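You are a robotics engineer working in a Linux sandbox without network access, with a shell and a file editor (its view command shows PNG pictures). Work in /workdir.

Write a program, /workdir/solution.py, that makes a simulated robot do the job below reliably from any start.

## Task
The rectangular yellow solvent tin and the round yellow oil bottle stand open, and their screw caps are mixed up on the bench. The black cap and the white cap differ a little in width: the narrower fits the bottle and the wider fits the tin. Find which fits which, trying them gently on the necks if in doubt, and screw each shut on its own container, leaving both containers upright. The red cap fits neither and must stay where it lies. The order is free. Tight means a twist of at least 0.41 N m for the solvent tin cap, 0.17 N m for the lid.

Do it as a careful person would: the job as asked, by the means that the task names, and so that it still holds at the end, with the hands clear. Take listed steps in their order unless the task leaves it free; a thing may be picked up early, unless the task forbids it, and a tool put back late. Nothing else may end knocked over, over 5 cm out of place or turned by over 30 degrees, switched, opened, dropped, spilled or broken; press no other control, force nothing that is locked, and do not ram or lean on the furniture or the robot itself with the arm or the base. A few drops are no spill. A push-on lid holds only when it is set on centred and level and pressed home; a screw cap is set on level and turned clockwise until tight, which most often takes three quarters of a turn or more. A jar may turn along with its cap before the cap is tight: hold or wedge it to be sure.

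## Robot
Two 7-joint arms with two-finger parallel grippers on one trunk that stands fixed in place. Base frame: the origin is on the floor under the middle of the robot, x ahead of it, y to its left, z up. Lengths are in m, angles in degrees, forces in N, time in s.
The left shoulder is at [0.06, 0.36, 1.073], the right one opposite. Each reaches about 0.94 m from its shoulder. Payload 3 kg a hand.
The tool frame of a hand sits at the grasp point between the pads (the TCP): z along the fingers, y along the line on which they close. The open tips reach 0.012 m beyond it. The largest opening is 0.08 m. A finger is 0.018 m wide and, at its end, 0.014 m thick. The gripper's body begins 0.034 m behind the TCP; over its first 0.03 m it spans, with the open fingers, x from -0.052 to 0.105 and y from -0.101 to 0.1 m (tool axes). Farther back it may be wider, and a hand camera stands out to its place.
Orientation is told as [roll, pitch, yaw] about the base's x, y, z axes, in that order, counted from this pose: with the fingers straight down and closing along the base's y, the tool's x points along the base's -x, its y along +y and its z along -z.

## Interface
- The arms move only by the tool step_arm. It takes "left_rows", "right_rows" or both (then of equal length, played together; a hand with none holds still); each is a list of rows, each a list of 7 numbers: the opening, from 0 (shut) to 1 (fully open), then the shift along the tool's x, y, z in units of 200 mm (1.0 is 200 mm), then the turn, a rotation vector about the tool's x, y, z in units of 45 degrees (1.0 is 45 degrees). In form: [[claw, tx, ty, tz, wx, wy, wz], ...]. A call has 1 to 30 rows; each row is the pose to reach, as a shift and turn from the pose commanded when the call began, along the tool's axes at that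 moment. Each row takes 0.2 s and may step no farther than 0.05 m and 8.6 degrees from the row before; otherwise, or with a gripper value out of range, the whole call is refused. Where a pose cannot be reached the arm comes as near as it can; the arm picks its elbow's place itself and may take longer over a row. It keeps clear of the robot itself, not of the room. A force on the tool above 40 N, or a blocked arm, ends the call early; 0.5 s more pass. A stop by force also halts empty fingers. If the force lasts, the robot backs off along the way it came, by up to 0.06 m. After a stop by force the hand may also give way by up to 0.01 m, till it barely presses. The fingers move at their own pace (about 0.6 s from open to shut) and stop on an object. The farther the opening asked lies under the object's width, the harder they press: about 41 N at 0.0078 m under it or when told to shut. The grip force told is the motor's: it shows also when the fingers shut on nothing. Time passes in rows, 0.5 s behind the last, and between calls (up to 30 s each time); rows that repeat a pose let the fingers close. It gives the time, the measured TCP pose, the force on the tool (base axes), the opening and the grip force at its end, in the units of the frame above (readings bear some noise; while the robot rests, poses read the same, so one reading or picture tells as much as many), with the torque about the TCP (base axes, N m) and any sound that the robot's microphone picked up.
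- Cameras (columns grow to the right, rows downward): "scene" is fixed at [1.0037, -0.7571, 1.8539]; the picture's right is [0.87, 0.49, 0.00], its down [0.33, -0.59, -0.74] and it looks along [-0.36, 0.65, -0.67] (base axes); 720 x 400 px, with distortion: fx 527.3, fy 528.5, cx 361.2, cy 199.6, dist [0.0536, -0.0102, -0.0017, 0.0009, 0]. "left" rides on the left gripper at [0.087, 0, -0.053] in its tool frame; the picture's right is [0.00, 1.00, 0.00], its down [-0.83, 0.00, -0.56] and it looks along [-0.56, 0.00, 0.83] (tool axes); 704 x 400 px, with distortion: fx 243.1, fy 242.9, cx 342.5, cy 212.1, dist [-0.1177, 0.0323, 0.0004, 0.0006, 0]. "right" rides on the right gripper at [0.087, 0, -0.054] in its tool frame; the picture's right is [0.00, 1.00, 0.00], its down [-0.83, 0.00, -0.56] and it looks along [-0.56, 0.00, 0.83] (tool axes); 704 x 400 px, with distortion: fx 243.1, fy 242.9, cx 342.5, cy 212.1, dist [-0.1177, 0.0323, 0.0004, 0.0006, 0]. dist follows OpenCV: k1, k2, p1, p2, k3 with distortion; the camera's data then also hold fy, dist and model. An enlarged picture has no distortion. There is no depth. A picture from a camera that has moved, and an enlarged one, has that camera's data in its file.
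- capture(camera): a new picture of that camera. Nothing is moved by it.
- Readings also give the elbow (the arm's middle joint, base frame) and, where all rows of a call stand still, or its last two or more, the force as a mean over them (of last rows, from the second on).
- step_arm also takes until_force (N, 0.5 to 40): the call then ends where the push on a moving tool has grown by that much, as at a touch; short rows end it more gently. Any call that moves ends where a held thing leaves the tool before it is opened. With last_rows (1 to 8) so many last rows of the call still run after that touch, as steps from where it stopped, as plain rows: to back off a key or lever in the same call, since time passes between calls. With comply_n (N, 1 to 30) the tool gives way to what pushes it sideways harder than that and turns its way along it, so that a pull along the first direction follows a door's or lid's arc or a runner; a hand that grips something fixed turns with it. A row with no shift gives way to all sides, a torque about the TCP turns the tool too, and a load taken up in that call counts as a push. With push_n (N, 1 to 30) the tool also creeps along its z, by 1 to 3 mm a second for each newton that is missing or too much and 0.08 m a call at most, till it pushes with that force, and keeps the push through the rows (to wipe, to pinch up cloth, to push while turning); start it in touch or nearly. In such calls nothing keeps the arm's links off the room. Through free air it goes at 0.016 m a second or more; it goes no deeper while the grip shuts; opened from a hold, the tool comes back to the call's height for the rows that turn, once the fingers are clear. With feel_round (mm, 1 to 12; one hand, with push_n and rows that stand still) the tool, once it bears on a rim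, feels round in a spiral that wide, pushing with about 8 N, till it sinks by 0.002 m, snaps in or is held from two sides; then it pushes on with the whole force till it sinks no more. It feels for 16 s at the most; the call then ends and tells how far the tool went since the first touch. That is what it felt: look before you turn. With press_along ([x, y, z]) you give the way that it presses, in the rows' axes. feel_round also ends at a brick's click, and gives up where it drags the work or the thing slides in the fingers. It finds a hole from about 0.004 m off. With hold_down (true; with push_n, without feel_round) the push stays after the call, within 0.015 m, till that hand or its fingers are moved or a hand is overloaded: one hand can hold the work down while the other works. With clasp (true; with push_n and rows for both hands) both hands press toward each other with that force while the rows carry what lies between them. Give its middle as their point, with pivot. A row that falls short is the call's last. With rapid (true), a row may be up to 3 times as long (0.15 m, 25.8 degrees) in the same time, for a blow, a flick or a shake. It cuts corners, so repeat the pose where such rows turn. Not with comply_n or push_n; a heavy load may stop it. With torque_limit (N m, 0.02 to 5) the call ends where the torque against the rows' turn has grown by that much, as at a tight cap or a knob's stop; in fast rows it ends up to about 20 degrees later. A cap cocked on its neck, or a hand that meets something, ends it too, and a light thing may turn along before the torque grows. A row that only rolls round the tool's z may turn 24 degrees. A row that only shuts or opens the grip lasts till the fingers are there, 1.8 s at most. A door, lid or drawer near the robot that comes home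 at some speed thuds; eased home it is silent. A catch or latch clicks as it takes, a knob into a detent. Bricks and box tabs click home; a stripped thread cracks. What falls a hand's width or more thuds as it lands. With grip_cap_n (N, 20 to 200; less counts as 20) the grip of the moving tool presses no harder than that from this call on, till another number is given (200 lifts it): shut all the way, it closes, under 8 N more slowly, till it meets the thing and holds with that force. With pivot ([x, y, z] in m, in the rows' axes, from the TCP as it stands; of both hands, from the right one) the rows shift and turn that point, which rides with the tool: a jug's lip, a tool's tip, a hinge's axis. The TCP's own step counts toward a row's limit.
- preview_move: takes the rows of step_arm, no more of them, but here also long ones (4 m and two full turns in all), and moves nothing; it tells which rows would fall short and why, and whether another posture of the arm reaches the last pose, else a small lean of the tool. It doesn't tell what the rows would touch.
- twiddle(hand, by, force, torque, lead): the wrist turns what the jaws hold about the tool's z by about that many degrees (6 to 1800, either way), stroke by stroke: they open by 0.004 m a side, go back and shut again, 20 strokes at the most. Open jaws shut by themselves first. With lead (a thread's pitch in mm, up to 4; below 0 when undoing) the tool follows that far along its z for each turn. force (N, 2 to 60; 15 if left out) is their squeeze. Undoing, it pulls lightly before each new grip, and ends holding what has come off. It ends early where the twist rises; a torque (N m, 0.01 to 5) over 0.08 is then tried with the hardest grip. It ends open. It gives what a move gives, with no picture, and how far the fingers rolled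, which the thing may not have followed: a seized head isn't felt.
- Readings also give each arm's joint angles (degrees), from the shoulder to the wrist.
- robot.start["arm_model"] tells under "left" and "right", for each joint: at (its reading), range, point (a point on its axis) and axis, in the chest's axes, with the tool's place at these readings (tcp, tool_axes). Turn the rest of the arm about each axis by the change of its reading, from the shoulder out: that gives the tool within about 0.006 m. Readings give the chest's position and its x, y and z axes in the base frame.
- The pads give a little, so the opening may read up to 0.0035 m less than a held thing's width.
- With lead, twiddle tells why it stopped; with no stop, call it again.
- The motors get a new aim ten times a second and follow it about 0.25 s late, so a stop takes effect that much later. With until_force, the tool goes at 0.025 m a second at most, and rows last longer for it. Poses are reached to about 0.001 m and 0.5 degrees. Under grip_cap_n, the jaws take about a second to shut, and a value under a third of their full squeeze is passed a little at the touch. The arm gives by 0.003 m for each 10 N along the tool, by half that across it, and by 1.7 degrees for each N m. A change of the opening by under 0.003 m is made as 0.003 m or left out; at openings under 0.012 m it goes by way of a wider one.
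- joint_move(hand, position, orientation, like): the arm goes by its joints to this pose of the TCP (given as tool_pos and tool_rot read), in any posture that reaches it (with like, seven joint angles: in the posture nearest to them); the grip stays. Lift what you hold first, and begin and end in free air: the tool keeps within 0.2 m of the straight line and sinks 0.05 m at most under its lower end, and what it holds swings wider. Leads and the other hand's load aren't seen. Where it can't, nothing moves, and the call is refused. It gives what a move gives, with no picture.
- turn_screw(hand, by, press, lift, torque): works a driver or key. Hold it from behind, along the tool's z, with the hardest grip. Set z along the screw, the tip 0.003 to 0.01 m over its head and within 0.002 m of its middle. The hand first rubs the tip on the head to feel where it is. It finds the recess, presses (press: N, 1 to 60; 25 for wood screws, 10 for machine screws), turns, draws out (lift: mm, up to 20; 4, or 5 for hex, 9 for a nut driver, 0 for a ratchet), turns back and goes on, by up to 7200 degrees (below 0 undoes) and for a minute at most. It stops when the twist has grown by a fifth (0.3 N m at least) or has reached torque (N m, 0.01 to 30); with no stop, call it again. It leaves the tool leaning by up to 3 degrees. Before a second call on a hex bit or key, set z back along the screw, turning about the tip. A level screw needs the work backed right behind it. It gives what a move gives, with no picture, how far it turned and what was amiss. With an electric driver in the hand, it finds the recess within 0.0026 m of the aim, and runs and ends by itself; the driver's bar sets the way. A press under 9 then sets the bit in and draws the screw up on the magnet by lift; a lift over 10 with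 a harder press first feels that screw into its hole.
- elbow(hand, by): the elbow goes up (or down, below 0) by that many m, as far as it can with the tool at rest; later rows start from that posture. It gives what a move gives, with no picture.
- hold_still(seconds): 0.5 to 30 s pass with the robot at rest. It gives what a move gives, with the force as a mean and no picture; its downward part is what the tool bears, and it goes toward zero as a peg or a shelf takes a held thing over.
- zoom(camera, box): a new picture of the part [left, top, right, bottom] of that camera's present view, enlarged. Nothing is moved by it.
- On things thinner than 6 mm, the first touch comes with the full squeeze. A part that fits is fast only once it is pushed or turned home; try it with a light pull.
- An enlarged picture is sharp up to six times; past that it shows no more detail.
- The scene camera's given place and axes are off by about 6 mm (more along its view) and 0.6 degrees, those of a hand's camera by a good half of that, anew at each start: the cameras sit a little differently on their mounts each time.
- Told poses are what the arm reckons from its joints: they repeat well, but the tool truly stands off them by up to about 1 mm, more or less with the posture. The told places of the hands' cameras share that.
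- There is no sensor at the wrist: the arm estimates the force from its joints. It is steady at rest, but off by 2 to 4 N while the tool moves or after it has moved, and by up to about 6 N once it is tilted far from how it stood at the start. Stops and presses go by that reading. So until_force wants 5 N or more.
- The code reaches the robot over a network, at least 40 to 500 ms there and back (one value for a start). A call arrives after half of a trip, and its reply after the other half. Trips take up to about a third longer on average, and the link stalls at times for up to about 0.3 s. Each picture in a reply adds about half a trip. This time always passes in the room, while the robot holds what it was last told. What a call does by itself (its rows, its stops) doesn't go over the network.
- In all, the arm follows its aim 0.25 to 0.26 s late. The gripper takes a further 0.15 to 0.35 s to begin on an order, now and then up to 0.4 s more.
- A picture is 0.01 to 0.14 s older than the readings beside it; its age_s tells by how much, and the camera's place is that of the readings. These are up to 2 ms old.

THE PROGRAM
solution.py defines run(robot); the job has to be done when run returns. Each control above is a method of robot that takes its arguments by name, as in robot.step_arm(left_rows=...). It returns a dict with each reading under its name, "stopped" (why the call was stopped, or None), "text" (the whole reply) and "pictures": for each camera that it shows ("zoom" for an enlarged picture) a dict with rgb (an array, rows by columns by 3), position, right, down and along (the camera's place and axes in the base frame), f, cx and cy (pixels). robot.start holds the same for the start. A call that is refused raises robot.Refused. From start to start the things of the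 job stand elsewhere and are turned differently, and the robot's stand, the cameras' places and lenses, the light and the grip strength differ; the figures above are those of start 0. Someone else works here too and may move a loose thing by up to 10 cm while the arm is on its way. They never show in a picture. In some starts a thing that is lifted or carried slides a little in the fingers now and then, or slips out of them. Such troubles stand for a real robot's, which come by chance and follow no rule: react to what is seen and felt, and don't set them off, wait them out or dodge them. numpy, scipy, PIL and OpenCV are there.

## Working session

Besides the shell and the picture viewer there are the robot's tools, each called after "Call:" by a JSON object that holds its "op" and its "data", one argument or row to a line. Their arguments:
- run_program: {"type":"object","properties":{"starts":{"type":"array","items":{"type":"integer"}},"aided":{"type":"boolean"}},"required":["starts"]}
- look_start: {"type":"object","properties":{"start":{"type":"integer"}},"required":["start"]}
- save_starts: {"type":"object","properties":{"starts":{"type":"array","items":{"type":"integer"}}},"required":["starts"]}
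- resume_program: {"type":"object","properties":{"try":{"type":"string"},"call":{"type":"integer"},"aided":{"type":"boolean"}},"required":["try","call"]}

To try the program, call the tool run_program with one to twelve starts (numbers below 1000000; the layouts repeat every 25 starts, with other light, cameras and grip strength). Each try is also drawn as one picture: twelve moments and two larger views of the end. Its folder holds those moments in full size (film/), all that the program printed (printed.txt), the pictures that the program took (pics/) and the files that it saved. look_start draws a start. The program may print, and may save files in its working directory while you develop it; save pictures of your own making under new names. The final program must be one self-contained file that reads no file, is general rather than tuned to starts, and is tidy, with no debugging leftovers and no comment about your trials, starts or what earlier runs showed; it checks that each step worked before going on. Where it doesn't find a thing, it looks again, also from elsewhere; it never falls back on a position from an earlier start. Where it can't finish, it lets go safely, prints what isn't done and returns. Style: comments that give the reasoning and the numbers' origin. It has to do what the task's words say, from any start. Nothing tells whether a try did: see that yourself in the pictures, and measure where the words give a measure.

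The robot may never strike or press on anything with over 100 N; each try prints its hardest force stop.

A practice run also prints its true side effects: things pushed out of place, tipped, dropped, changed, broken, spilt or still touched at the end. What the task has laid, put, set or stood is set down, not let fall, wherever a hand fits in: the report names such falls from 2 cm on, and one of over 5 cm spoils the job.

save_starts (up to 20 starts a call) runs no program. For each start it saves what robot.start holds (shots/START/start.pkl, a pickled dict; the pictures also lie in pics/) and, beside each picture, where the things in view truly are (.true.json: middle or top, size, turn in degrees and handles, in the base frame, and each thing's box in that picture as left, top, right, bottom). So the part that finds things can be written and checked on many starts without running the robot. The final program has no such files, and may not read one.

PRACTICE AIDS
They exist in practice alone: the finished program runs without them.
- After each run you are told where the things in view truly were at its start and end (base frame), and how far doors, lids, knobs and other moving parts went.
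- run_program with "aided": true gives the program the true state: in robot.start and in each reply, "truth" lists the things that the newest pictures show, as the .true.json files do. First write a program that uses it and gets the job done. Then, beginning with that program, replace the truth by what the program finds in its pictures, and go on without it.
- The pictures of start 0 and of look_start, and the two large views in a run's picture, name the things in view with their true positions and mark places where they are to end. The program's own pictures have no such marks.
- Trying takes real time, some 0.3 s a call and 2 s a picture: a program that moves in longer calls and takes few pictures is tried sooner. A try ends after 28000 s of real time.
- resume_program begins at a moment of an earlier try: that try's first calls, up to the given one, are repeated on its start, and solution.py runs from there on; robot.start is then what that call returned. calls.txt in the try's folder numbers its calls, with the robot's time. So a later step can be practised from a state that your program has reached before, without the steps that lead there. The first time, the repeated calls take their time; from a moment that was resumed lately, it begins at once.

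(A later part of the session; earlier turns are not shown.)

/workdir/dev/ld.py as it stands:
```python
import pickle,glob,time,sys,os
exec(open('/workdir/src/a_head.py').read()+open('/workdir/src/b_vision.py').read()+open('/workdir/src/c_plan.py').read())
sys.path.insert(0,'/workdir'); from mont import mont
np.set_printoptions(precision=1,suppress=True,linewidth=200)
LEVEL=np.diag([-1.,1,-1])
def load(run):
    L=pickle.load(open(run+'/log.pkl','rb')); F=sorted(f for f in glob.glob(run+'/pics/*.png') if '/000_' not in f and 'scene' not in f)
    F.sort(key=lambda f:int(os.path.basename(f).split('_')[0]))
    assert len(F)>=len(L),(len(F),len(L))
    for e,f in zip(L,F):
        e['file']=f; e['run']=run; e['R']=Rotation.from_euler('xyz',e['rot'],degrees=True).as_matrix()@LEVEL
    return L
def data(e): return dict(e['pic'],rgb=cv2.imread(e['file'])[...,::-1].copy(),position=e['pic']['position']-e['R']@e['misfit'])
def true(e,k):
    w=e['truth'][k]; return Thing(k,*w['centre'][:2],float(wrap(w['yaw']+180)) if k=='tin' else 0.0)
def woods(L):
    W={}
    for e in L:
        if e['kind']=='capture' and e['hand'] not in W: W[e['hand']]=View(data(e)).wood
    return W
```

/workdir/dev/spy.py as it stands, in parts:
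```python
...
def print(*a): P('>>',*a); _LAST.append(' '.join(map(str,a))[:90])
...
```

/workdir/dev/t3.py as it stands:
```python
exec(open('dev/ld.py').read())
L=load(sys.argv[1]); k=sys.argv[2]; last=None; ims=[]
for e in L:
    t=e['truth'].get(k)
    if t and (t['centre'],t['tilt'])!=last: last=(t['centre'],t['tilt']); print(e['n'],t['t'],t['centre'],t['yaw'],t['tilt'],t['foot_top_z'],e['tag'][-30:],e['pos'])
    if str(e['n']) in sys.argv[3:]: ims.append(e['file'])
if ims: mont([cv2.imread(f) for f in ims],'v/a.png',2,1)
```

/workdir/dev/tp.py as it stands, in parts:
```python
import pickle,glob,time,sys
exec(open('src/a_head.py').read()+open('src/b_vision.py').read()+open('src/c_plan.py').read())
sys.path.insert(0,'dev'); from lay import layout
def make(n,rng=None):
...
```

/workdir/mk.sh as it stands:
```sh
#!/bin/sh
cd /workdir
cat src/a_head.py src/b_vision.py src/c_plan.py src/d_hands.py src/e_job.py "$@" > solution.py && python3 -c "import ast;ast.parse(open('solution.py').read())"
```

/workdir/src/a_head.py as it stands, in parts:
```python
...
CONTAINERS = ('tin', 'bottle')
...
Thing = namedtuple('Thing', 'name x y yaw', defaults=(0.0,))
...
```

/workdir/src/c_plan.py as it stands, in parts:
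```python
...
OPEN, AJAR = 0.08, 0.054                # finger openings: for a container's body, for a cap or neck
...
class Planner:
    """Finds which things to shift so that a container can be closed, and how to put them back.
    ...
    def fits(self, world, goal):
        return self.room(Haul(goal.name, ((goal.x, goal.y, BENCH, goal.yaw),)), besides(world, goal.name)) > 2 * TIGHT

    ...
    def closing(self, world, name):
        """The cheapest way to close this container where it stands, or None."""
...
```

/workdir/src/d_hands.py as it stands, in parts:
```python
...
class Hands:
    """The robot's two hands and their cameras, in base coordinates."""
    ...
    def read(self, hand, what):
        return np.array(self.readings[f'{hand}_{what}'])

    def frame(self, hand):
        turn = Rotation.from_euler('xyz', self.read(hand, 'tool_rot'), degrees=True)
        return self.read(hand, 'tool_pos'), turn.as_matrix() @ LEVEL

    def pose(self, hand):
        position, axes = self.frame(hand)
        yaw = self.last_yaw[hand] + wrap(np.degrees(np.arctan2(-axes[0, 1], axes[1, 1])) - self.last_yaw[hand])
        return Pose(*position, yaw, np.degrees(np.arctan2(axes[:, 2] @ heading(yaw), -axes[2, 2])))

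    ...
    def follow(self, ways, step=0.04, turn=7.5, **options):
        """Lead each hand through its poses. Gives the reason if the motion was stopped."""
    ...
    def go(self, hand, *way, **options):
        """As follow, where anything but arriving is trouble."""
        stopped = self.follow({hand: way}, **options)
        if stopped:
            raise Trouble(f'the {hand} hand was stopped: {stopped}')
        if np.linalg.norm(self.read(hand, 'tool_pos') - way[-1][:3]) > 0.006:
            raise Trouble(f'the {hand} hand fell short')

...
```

View /workdir/runs/017_start1/film.png

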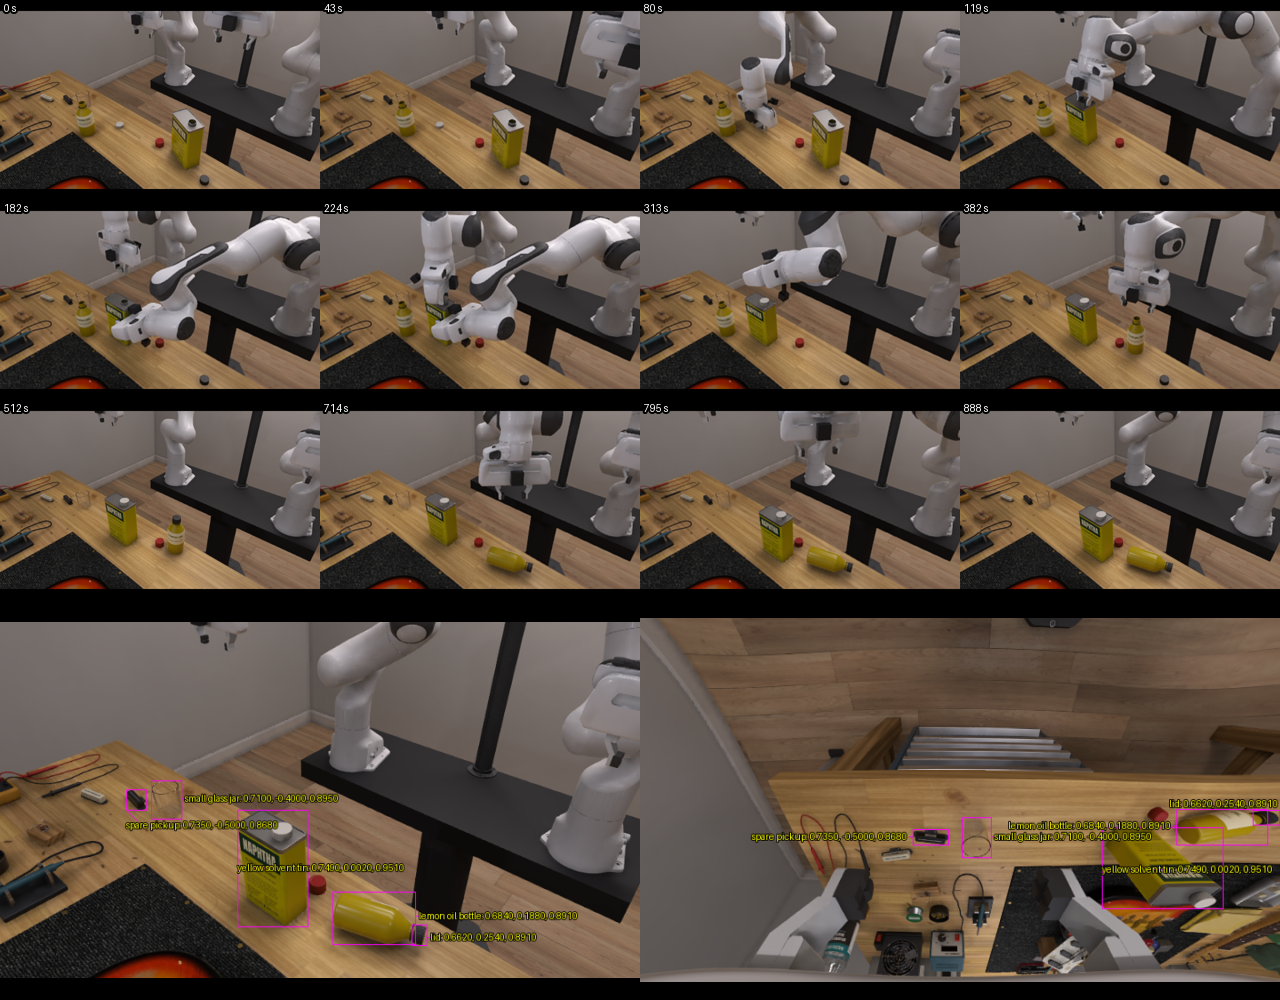

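```bash
cd /workdir; grep -v "calib" runs/017_start1/spy.txt | awk '$1>=600' | cut -c1-230 | head -30; sed -n 356,370p runs/017_start1/calls.txt | tr '\n' ';'; python3 dev/t3.py runs/017_start1 bottle | tail -8;  grep -h "touch" runs/017_start[02368]/spy.txt | awk '{printf "%s ",$4}'; grep -B3 -A8 "seems" runs/017_start6/spy.txt | cut -c1-200
```

```text
  604 #390 survey tin:1.6,-1.8,0° bot:-1.5,-3.0 red:-2.0,-1.3
  604 #390 PLAN 0s Rbot>(0.81,-0.23)p35H LtinN>(0.65,0.15,-24)p20
  604 #390 SHIFT Rbot>(0.81,-0.23)p35H
  608 #392    look bottle 296.9,-44.9 0.74
  608 #392 >> Starting over: the bottle is not where it was
  638 #412 survey tin:1.6,-1.8,0° bot:-1.5,-3.0 red:-1.9,-1.6
  638 #412 PLAN 0s Rbot>(0.81,-0.23)p35H LtinN>(0.65,0.15,-24)p20
  638 #412 SHIFT Rbot>(0.81,-0.23)p35H
  643 #414    look bottle 291.9,-1.6 0.74
  643 #414 >> Starting over: the bottle is not where it was
  672 #434 survey tin:1.6,-1.8,0° bot:-1.6,-2.3 red:-2.1,-1.8
  672 #434 PLAN 0s Rbot>(0.81,-0.23)p20H LtinN>(0.65,0.15,-24)p20
  672 #434 SHIFT Rbot>(0.81,-0.23)p20H
  677 #436    look bottle -9.2,-51.6 0.53
  677 #436 >> Starting over: the bottle is not where it was
  708 #456 survey tin:1.6,-1.8,0° bot:-1.8,-2.6 red:-1.4,-1.6
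  708 #456 PLAN 0s Rbot>(0.81,-0.23)p20H Rtin>(0.65,0.15,-24)p20H
  708 #456 SHIFT Rbot>(0.81,-0.23)p20H
  714 #458    look bottle 299.8,-44.3 0.55
  714 #458 >> Starting over: the bottle is not where it was
  745 #478 survey tin:1.6,-1.8,0° bot:-1.1,-2.7 red:-1.2,-2.2
  745 #478 PLAN 0s Rtin>(0.75,-0.00,+0)p20 Rbot>(0.81,-0.23)p20H Ltin>(0.65,0.15,-24)p20
  745 #478 SHIFT Rtin>(0.75,-0.00,+0)p20
  749 #480    look tin 2.5,2.7,0° 0.91
  757 #486    grip right 0.0612 [-129.8  -38.   134.8   83.3   48.8   70.8  -95.3] [ 25.9 -21.3 128.6]
  757 #486   took tin 0.0612 30.4
  767 #490    touch +4.5 [ 1.4 -0.4 -1.9]
  771 #494    look tin 1.0,4.2,-1° 0.91
  775 #495 SHIFT Rbot>(0.81,-0.23)p20H
  779 #497    look bottle -14.0,-46.8 0.52
356 533.5 s step_arm;357 534.2 s step_arm;358 535.0 s step_arm;359 535.7 s step_arm;360 537.5 s step_arm;361 539.8 s step_arm;362 544.9 s step_arm;363 550.0 s step_arm;364 553.3 s step_arm;365 554.6 s step_arm;366 559.5 s step_arm;367 564.5 s step_arm;368 566.2 s step_arm;369 568.1 s step_arm;370 569.4 s step_arm;2 2.2 [0.809, -0.229, 0.934] 131.0 0 [0.86, 1.008] /survey [0.6398, 0.4198, 1.2709]
247 367.1 [0.649, 0.1, 0.934] 128.0 0 [0.86, 1.008] /shift/look:right:bottle [0.6423, 0.0737, 1.1384]
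344 514.5 [0.648, 0.099, 0.934] 121.0 0 [0.86, 1.008] /survey [0.6396, 0.4206, 1.2696]
373 580.7 [0.684, 0.188, 0.891] -162.0 90 [0.847, 0.934] /survey [0.6402, 0.4198, 1.2699]
+4.8 +3.4 +3.4 +3.4 +4.0 +11.3 +5.8 +3.8 +4.1 +4.1 +4.1 +4.4 +4.2 +7.6 +4.0 +3.9 +7.7 +4.1 +4.3 +4.0 +4.0 +3.8 +14.2 +14.1 +14.1 +14.0 +14.0 +14.2 +14.1 +13.9 +14.1 +14.3 +14.1 +14.1 +8.8 +3.6 +4.1 +4.2 +4.6 +14.1 +14.0 +4.7 +4.4 +4.3 +7.5 +4.2   585 #380    grip left 0.0612 [ 20.2  37.7  13.   72.   -8.   71.  -41.9] [ 29.5  25.4 127.4]
  585 #380   took tin 0.0612 37.0
  601 #385    touch +4.2 [1.  1.3 0.3]
  606 #389 >> Starting over: the bottle seems to have been moved
  621 #397 survey tin:4.3,2.0,1° bot:0.3,1.0 red:-1.2,4.7
  621 #397 PLAN 0s Rbot>(0.76,-0.25)
  621 #397 SHIFT Rbot>(0.76,-0.25)
  624 #399    look bottle -0.8,-1.1 0.86
  636 #406   took bottle 0.0286 36.8
  646 #410    touch +4.6 [-0.9  0.5  0.9]
  650 #414    look bottle 0.5,-1.0 0.87
  662 #422 survey tin:4.3,2.0,1° bot:-0.6,3.5 red:-1.2,-0.3
```

```bash
cd /workdir; cat > dev/r1.py <<'EOF'

def run(robot):
    np.set_printoptions(precision=1,suppress=True,linewidth=200)
    H=Hands.__new__(Hands); H.robot=robot; H.readings=robot.start; H.opening={'left':OPEN,'right':0.0}; H.before_grip={'left':AJAR,'right':AJAR}; H.last_yaw={'left':0,'right':0}
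    hand='right'
    def st():
        o=robot.capture(camera='right'); p,R=H.frame(hand)
        print('%.0f'%o['t'],'%.3f'%p[2],[((np.array(t['centre'])-p)*1000,t['tilt']) for t in o['truth'] if t['name'] in('lid','lemon oil bottle') and t['centre'][2]>0.9],H.read(hand,'opening'),H.read(hand,'ft_force'))
    st(); p=H.pose(hand); print(p)
    H.go(hand,p._replace(z=p.z+0.034),step=0.004); st()
    for y in (0.14,0.18,0.2,0.16,0.12,0.16,0.2,0.16,0.12,0.16,0.2,0.16):
        print(H.follow({hand:[p._replace(z=p.z+0.034,y=y)]},step=0.012) or '',end=''); st()
EOF
./mk.sh dev/r1.py
```

```text
(no output)
```

Call:
{"op": "resume_program", "data": {
  "try": "017_start1",
  "call": 360,
  "aided": true
}}

```text
start 1: the program crashed; ended at 538 s after 1 calls; force stops 0; side effects: solvent tin was pushed out of place; lemon oil was pushed out of place; lemon oil/cap is still touched; picture: runs/018_start1/film.png
truly, at the start (base frame, m): yellow solvent tin middle [0.655, 0.149, 0.951], turned -113.0 degrees; lemon oil bottle middle [0.809, -0.229, 0.934], turned 131.0 degrees; solvent tin cap middle [0.7, -0.16, 0.867], turned -90.0 degrees; small glass jar middle [0.71, -0.4, 0.895], turned -90.0 degrees; lid middle [0.67, 0.04, 0.871], turned -90.0 degrees; lid middle [0.7, 0.26, 0.868], turned -90.0 degrees
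truly, at the end (base frame, m): yellow solvent tin middle [0.73, -0.099, 0.951], turned -90.0 degrees; lemon oil bottle middle [0.648, 0.1, 0.934], turned 121.0 degrees; lid middle [0.649, 0.099, 1.004], turned -71.0 degrees; lid middle [0.67, 0.04, 0.871], turned -90.0 degrees; solvent tin cap middle [0.73, -0.072, 1.042], turned 133.0 degrees; brown canvas cloth middle [0.948, 0.223, 0.866], its own corners [[0.916, 0.305, 0.866], [0.9, 0.155, 0.866], [0.978, 0.143, 0.866], [0.992, 0.291, 0.866]], 100% lying open; guitar body middle [1.083, 0.141, 0.893], turned -90.0 degrees
truly, parts that move: top tool chest drawer slides from 0 (shut) to 375 (open) mm: 0 at the start, 0 to 0 on the way, 0 at the end; second tool chest drawer slides from 0 (shut) to 375 (open) mm: 0 at the start, 0 to 0 on the way, 0 at the end; third tool chest drawer slides from 0 (shut) to 375 (open) mm: 0 at the start, 0 to 0 on the way, 0 at the end; fourth tool chest drawer slides from 0 (shut) to 375 (open) mm: 0 at the start, 0 to 0 on the way, 0 at the end
Traceback (most recent call last):
  File "solution.py", line 1290, in run
    st(); p=H.pose(hand); print(p)
    ~~^^
  File "solution.py", line 1289, in st
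    print('%.0f'%o['t'],'%.3f'%p[2],[((np.array(t['centre'])-p)*1000,t['tilt']) for t in o['truth'] if t['name'] in('lid','lemon oil bottle') and t['centre'][2]>0.9],H.read(hand,'opening'),H.read(hand,'ft_force'))
                 ~^^^^^
KeyError: 't'
```

```bash
cd /workdir; sed -i "s/o\['t'\]/H.readings['t']/" dev/r1.py; ./mk.sh dev/r1.py
```

```text
(no output)
```

Call:
{"op": "resume_program", "data": {
  "try": "017_start1",
  "call": 360,
  "aided": true
}}

```text
start 1: the program crashed; ended at 540 s after 2 calls; force stops 0; side effects: lemon oil tipped; solvent tin was pushed out of place; lemon oil was pushed out of place; picture: runs/019_start1/film.png
truly, at the start (base frame, m): yellow solvent tin middle [0.655, 0.149, 0.951], turned -113.0 degrees; lemon oil bottle middle [0.809, -0.229, 0.934], turned 131.0 degrees; solvent tin cap middle [0.7, -0.16, 0.867], turned -90.0 degrees; small glass jar middle [0.71, -0.4, 0.895], turned -90.0 degrees; lid middle [0.67, 0.04, 0.871], turned -90.0 degrees; lid middle [0.7, 0.26, 0.868], turned -90.0 degrees
truly, at the end (base frame, m): yellow solvent tin middle [0.73, -0.099, 0.951], turned -90.0 degrees; lemon oil bottle middle [0.739, 0.071, 0.896], turned 77.0 degrees; lid middle [0.67, 0.04, 0.871], turned -90.0 degrees; solvent tin cap middle [0.73, -0.072, 1.042], turned 133.0 degrees; lid middle [0.805, 0.05, 0.901], turned -104.0 degrees; brown canvas cloth middle [0.948, 0.223, 0.866], its own corners [[0.916, 0.305, 0.866], [0.9, 0.155, 0.866], [0.978, 0.143, 0.866], [0.992, 0.291, 0.866]], 100% lying open
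538 1.010 [(array([ -1.6,  -0.4, -76. ]), 1), (array([-0.6, -1.4, -6. ]), 1)] 0.0288 [ 1.3 -0.8  0.2]
Pose(x=np.float64(0.6496), y=np.float64(0.1004), z=np.float64(1.01), yaw=np.float64(74.60260687098656), pitch=np.float64(20.000475322944887))
Traceback (most recent call last):
  File "solution.py", line 1291, in run
    H.go(hand,p._replace(z=p.z+0.034),step=0.004); st()
    ~~~~^^^^^^^^^^^^^^^^^^^^^^^^^^^^^^^^^^^^^^^^^
  File "solution.py", line 807, in go
    raise Trouble(f'the {hand} hand was stopped: {stopped}')
<run_path>.Trouble: the right hand was stopped: stopped in row 9 (right hand): the held thing left the tool; the commanded pose is now the measured one
```

```bash
cd /workdir; cat runs/019_start1/printed.txt | sed 's/array//g' | head -4 | cut -c1-200
```

```text
538 1.010 [(([ -1.6,  -0.4, -76. ]), 1), (([-0.6, -1.4, -6. ]), 1)] 0.0288 [ 1.3 -0.8  0.2]
Pose(x=np.float64(0.6496), y=np.float64(0.1004), z=np.float64(1.01), yaw=np.float64(74.60260687098656), pitch=np.float64(20.000475322944887))
Traceback (most recent call last):
```

```bash
cd /workdir; python3 - <<'EOF'
s=open('dev/r1.py').read()
s=s.replace("    H.go(hand,p._replace(z=p.z+0.034),step=0.004); st()\n","    for dz in (4,8,12,16,20,24,28,32,34,34): print(H.follow({hand:[p._replace(z=p.z+dz/1000)]},step=0.004) or '',end=''); st()\n")
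s=s.replace("(0.14,0.18,0.2,0.16,0.12,0.16,0.2,0.16,0.12,0.16,0.2,0.16)","(0.14,0.18,0.2,0.16,0.12,0.16)").replace("[((np.array(t['centre'])-p)*1000,t['tilt'])","[(round((t['centre'][2]-p[2])*1000),t['tilt'])")
open('dev/r1.py','w').write(s)
EOF
./mk.sh dev/r1.py
```

```text
(no output)
```

Call:
{"op": "resume_program", "data": {
  "try": "017_start1",
  "call": 360,
  "aided": true
}}

```text
start 1: the program ran to its end; ended at 555 s after 33 calls; force stops 0; side effects: solvent tin was pushed out of place; lemon oil was pushed out of place; picture: runs/020_start1/film.png
truly, at the start (base frame, m): yellow solvent tin middle [0.655, 0.149, 0.951], turned -113.0 degrees; lemon oil bottle middle [0.809, -0.229, 0.934], turned 131.0 degrees; solvent tin cap middle [0.7, -0.16, 0.867], turned -90.0 degrees; small glass jar middle [0.71, -0.4, 0.895], turned -90.0 degrees; lid middle [0.67, 0.04, 0.871], turned -90.0 degrees; lid middle [0.7, 0.26, 0.868], turned -90.0 degrees
truly, at the end (base frame, m): yellow solvent tin middle [0.73, -0.099, 0.951], turned -90.0 degrees; lemon oil bottle middle [0.651, 0.128, 0.934], turned 117.0 degrees; lid middle [0.651, 0.128, 1.003], turned -74.0 degrees; lid middle [0.67, 0.04, 0.871], turned -90.0 degrees; solvent tin cap middle [0.73, -0.072, 1.042], turned 133.0 degrees; brown canvas cloth middle [0.948, 0.223, 0.866], its own corners [[0.916, 0.305, 0.866], [0.9, 0.155, 0.866], [0.978, 0.143, 0.866], [0.992, 0.291, 0.866]], 100% lying open
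538 1.010 [(-76, 1), (-6, 1)] 0.0288 [ 1.3 -0.8  0.2]
Pose(x=np.float64(0.6496), y=np.float64(0.1004), z=np.float64(1.01), yaw=np.float64(74.60260687098656), pitch=np.float64(20.000475322944887))
538 1.013 [(-76, 1), (-7, 1)] 0.0288 [ 0.4 -0.6 -2.7]
540 1.019 [(-76, 0), (-7, 0)] 0.0288 [ 0.8 -0.7 -3.6]
540 1.021 [(-75, 0), (-6, 0)] 0.0288 [ 1.1 -0.2 -3.4]
541 1.026 [(-76, 1), (-6, 1)] 0.0288 [ 0.7  0.4 -3.3]
542 1.031 [(-76, 0), (-7, 0)] 0.0288 [ 0.9 -0.5 -3.1]
543 1.034 [(-76, 1), (-7, 1)] 0.0288 [ 0.4  0.3 -2. ]
544 1.038 [(-76, 0), (-7, 0)] 0.0288 [ 0.3 -0.5 -2.8]
545 1.042 [(-77, 1), (-6, 1)] 0.0288 [ 0.3 -0.4 -2.7]
546 1.044 [(-76, 0), (-7, 0)] 0.0288 [ 0.4 -0.8 -2.1]
547 1.044 [(-76, 0), (-6, 0)] 0.0288 [ 0.9 -0.5 -1.6]
stopped in row 4 (right hand): the held thing left the tool; the commanded pose is now the measured one548 1.043 [(-109, 0), (-40, 0)] 0.0 [ 0.7 -1.1  0.4]
550 1.044 [(-110, 0), (-41, 0)] 0.0 [ 1.7 -1.7  1.1]
551 1.044 [(-110, 0), (-41, 0)] 0.0 [ 0.6 -2.  -0.1]
552 1.044 [(-110, 0), (-41, 0)] 0.0 [-0.7  0.5  0.8]
554 1.044 [(-110, 0), (-41, 0)] 0.0 [0.8 0.7 0. ]
555 1.045 [(-111, 0), (-42, 0)] 0.0 [-0.3 -0.8 -0.9]
```

```bash
cd /workdir; for s in 1 6 8 0 2 3; do echo "== $s"; grep -v "look\|grip" runs/017_start$s/spy.txt | awk '/CLOSE/{n=0;t=0} /touch/{t++;next} {b[n++]=$0} /seated/{for(i=n-6;i<n;i++){$0=b[i];$1="";$2="";printf "%s |",$0}; print " tries",t}' | sed "s/array//g;s/'//g;s/  */ /g;s/sight//g" | cut -c1-330; done
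```

```text
== 1
  r tin (1.6,-1.5,0°, r11.53) |  r white (0.0,0.2, r16.33) |  r white (0.2,0.1, r16.31) | took white 0.0322 31.4 |  r tin (1.6,-0.8,0°, r11.56) | seated 17.8 z 1.0539 (([-0.1, 0.1, 10.3]), 0) | tries 8
  l bottle (-0.2,1.1, r10.60) |  l black (-0.7,-0.5, r14.72) |  l black (-0.3,-0.3, r14.65) | took black 0.0286 30.9 |  l bottle (0.4,-0.4, r10.72) | seated 20.2 z 1.0171 (([ 2.1, 0.3, 11.7]), 0) | tries 1
== 6
  r tin (0.2,1.4,0°, r11.61) |  r white (0.8,0.7, r16.32) |  r white (-0.1,1.1, r16.31) | took white 0.0319 37.1 |  r tin (0.3,0.4,0°, r11.56) | seated 14.4 z 1.0528 (([-2.6, 0.3, 8.8]), 0) | tries 13
  l bottle (1.9,2.4, r10.59) |  l black (-0.3,2.0, r14.74) |  l black (-0.4,0.7, r14.65) | took black 0.0288 37.2 |  l bottle (0.3,1.0, r10.71) | seated 14.4 z 1.0126 (([-1.2, -0.9, 6.7]), 0) | tries 1
== 8
  l bottle (-1.0,-1.9, r10.70) |  l black (0.8,-2.9, r14.72) |  l black (-0.6,-2.5, r14.52) | took black 0.0289 33.2 |  l bottle (-0.7,-0.9, r10.69) | seated 15.4 z 1.0145 (([-0.9, 0.5, 8.5]), 0) | tries 3
  l tin (-1.2,-2.2,1°, r11.65) |  l white (-0.2,-2.0, r16.35) |  l white (0.0,-0.4, r16.33) | took white 0.0319 33.6 |  l tin (-1.0,-0.9,1°, r11.60) | seated 15.0 z 1.0517 (([0. , 0.5, 8.4]), 0) | tries 1
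== 0
  l bottle (0.8,-0.4, r10.71) |  l black (1.1,-0.2, r14.73) |  l black (-0.0,0.1, r14.57) | took black 0.0289 41.4 |  l bottle (0.6,0.2, r10.75) | seated 14.8 z 1.0125 (([-0.5, 0.4, 6.7]), 1) | tries 1
  r tin (-0.0,1.0,1°, r11.56) |  r white (1.5,1.4, r16.26) |  r white (0.4,1.3, r16.21) | took white 0.0321 41.0 |  r tin (-0.3,1.0,0°, r11.55) | seated 16.8 z 1.0521 (([1.3, 1.1, 8.4]), 0) | tries 2
== 2
  l bottle (0.1,0.0, r10.68) |  l black (-1.3,-1.5, r14.72) |  l black (-0.7,0.6, r14.59) | took black 0.0288 28.5 |  l bottle (-0.4,-0.2, r10.70) | seated 14.6 z 1.0129 (([-0.8, -0.4, 7.1]), 0) | tries 1
  l tin (0.1,-0.8,0°, r11.62) |  l white (-1.2,-1.6, r16.36) |  l white (-0.8,0.6, r16.34) | took white 0.0322 28.3 |  l tin (-0.5,0.2,0°, r11.61) | seated 14.2 z 1.0512 (([-0.2, -0.4, 7.4]), 0) | tries 1
== 3
  r tin (-1.2,-4.2,0°, r11.40) |  r white (-3.3,-1.1, r16.19) |  r white (-1.8,-0.2, r16.15) | took white 0.032 29.0 |  r tin (-1.0,-1.3,0°, r11.56) | seated 14.8 z 1.0517 (([-0.3, -0.4, 8. ]), 0) | tries 1
  l bottle (0.2,-0.4, r10.67) |  l black (0.2,-1.7, r14.72) |  l black (-0.5,-0.1, r14.59) | took black 0.0284 29.0 |  l bottle (0.3,-0.2, r10.69) | seated 14.2 z 1.0126 (([-0.2, 0.5, 7. ]), 1) | tries 1
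```

```bash
cd /workdir; cat > dev/ed.py <<'EOF'
def sub(p,a,b,n=1):
    s=open(p).read(); assert s.count(a)>=1,(p,a); s=s.replace(a,b) if n==0 else s.replace(a,b,n); open(p,'w').write(s)
def cut(p,a,b,new):
    s=open(p).read(); i=s.index(a); j=s.index(b,i); open(p,'w').write(s[:i]+new+s[j:])
A,B,C,D,E,S=['/workdir/'+x for x in('src/a_head.py','src/b_vision.py','src/c_plan.py','src/d_hands.py','src/e_job.py','dev/spy.py')]
EOF
cat > /tmp/q.py <<'EOF'
exec(open('dev/tp.py').read().split("if __name__")[0])
world,bare,xe=make(5); print(world,xe)
homes={k:world[k] for k in CONTAINERS}
Pl=Planner(bare,xe,{'tin':'white','bottle':'black'},homes,[])
for name,yaws in(('tin',(60,75,90,105,120,-60,-75,-90,-105,-120)),('bottle',(0,))):
  for yaw in yaws:
    print(name,yaw,[(round(x,2),round(y,3),c.hand[0],round(c.cost,1)) for x in np.arange(xe+.04,xe+.2,.02).tolist() for y in np.arange(-.25,.26,.025).tolist() for t in [Thing(name,x,y,yaw)] for w in [{'red':world['red'],name:t}] if Pl.fits(w,t) for c in [Pl.closing(w,name)] if c][:9])
EOF
python3 /tmp/q.py
```

```text
{'white': Thing(name='white', x=0.75, y=-0.134, yaw=0.0), 'black': Thing(name='black', x=0.75, y=0.286, yaw=0.0), 'red': Thing(name='red', x=0.72, y=0.066, yaw=0.0), 'tin': Thing(name='tin', x=0.811, y=0.15, yaw=-116.0), 'bottle': Thing(name='bottle', x=0.867, y=0.023, yaw=0.0)} 0.63
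tin 60 [(0.77, 0.15, 'l', 0.6)]
tin 75 [(0.71, -0.025, 'l', 0.1), (0.71, 0.175, 'l', 0.6), (0.71, 0.2, 'l', 0.4), (0.71, 0.225, 'l', 0.2), (0.71, 0.25, 'l', 0.0), (0.73, 0.225, 'l', 0.2), (0.73, 0.25, 'l', 0.2), (0.75, 0.15, 'l', 0.3), (0.75, 0.225, 'l', 0.2)]
tin 90 [(0.69, -0.25, 'r', 0.1), (0.69, -0.225, 'r', 0.1), (0.69, -0.2, 'r', 0.1), (0.69, -0.175, 'r', 0.1), (0.69, -0.15, 'r', 0.1), (0.69, -0.125, 'r', 0.1), (0.69, -0.1, 'r', 0.3), (0.69, -0.075, 'l', 0.3), (0.69, -0.05, 'l', 0.1)]
tin 105 [(0.71, -0.25, 'r', 0.0), (0.71, -0.225, 'r', 0.0), (0.71, -0.2, 'r', 0.0), (0.71, -0.175, 'r', 0.0), (0.71, -0.15, 'r', 0.0), (0.71, -0.125, 'r', 0.0), (0.71, -0.1, 'r', 0.2), (0.71, -0.075, 'r', 0.3), (0.73, -0.225, 'r', 0.0)]
tin 120 [(0.71, -0.125, 'r', 0.1), (0.71, -0.1, 'r', 0.1), (0.71, -0.075, 'r', 0.1), (0.71, -0.05, 'r', 0.1), (0.71, -0.025, 'r', 0.1), (0.73, -0.125, 'r', 0.1), (0.73, -0.1, 'r', 0.1), (0.73, -0.075, 'r', 0.1), (0.73, -0.05, 'r', 0.3)]
tin -60 [(0.71, -0.125, 'r', 0.1), (0.71, -0.1, 'r', 0.1), (0.71, -0.075, 'r', 0.1), (0.71, -0.05, 'r', 0.1), (0.71, -0.025, 'r', 0.1), (0.73, -0.125, 'r', 0.1), (0.73, -0.1, 'r', 0.1), (0.73, -0.075, 'r', 0.1), (0.73, -0.05, 'r', 0.3)]
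tin -75 [(0.71, -0.25, 'r', 0.0), (0.71, -0.225, 'r', 0.0), (0.71, -0.2, 'r', 0.0), (0.71, -0.175, 'r', 0.0), (0.71, -0.15, 'r', 0.0), (0.71, -0.125, 'r', 0.0), (0.71, -0.1, 'r', 0.2), (0.71, -0.075, 'r', 0.3), (0.73, -0.225, 'r', 0.0)]
tin -90 [(0.69, -0.25, 'r', 0.1), (0.69, -0.225, 'r', 0.1), (0.69, -0.2, 'r', 0.1), (0.69, -0.175, 'r', 0.1), (0.69, -0.15, 'r', 0.1), (0.69, -0.125, 'r', 0.1), (0.69, -0.1, 'r', 0.3), (0.69, -0.075, 'r', 0.6), (0.69, -0.025, 'r', 0.4)]
tin -105 [(0.71, 0.175, 'l', 0.6), (0.71, 0.2, 'l', 0.4), (0.71, 0.225, 'l', 0.2), (0.71, 0.25, 'l', 0.0), (0.73, 0.225, 'l', 0.2), (0.73, 0.25, 'l', 0.2), (0.75, 0.15, 'l', 0.3), (0.75, 0.225, 'l', 0.2), (0.75, 0.25, 'l', 0.2)]
tin -120 [(0.77, 0.15, 'l', 0.6)]
bottle 0 [(0.69, -0.25, 'r', 0.0), (0.69, -0.225, 'r', 0.0), (0.69, -0.2, 'r', 0.0), (0.69, -0.175, 'r', 0.0), (0.69, -0.15, 'r', 0.0), (0.69, -0.125, 'r', 0.0), (0.69, -0.1, 'r', 0.0), (0.69, -0.075, 'r', 0.0), (0.69, -0.05, 'l', 0.0)]
```

```bash
cd /workdir; python3 -m cProfile -s cumtime dev/tp.py 19 21 2>&1 | grep -v "numpy\|built-in\|method" | cut -c1-130 | sed -n 3,34p
```

```text
         180090807 function calls (178364573 primitive calls) in 122.230 seconds

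   Ordered by: cumulative time

   ncalls  tottime  percall  cumtime  percall filename:lineno(function)
        1    0.000    0.000  122.522  122.522 tp.py:1(<module>)
        2    0.001    0.001  122.143   61.072 tp.py:16(sim)
        4    0.012    0.003  113.929   28.482 <string>:700(close_one)
       67    0.001    0.000   95.515    1.426 <string>:713(<genexpr>)
   210/54    0.009    0.000   95.514    1.769 <string>:684(arrange)
    30823    0.069    0.000   81.923    0.003 <string>:677(outcome)
    19983    0.543    0.000   80.824    0.004 <string>:586(closing)
    18125    1.646    0.000   79.147    0.004 <string>:567(grasps)
     4291    0.010    0.000   64.028    0.015 <string>:692(<genexpr>)
    13610    0.021    0.000   63.992    0.005 <string>:691(<genexpr>)
   962741    2.165    0.000   60.451    0.000 <string>:365(hover)
  1022586    7.189    0.000   57.416    0.000 <string>:344(tool_axes)
     1139    0.017    0.000   39.433    0.035 <string>:631(shift)
  1082431    9.876    0.000   33.938    0.000 numeric.py:1556(cross)
   989561    2.233    0.000   32.711    0.000 <string>:551(room)
   130309   19.091    0.000   30.975    0.000 <string>:489(gap)
    72441    1.097    0.000   30.066    0.000 <string>:479(moving)
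    59845    6.778    0.000   24.623    0.000 <string>:407(arm_balls)
  3247293    5.616    0.000   21.991    0.000 numeric.py:1482(moveaxis)
    49955    0.574    0.000   20.586    0.000 <string>:542(fixed_room)
  2207034    6.119    0.000   14.683    0.000 <string>:45(heading)
  6494586    9.071    0.000   13.974    0.000 numeric.py:1420(normalize_axis_tuple)
  3229620    7.881    0.000   10.404    0.000 shape_base.py:380(stack)
     40/4    0.002    0.000    8.186    2.046 <string>:719(put_back)
    29478    0.017    0.000    7.188    0.000 <string>:640(<genexpr>)
    28339    0.053    0.000    7.171    0.000 <string>:635(landing)
   663222    4.915    0.000    6.703    0.000 _index_tricks_impl.py:344(__getitem__)
```

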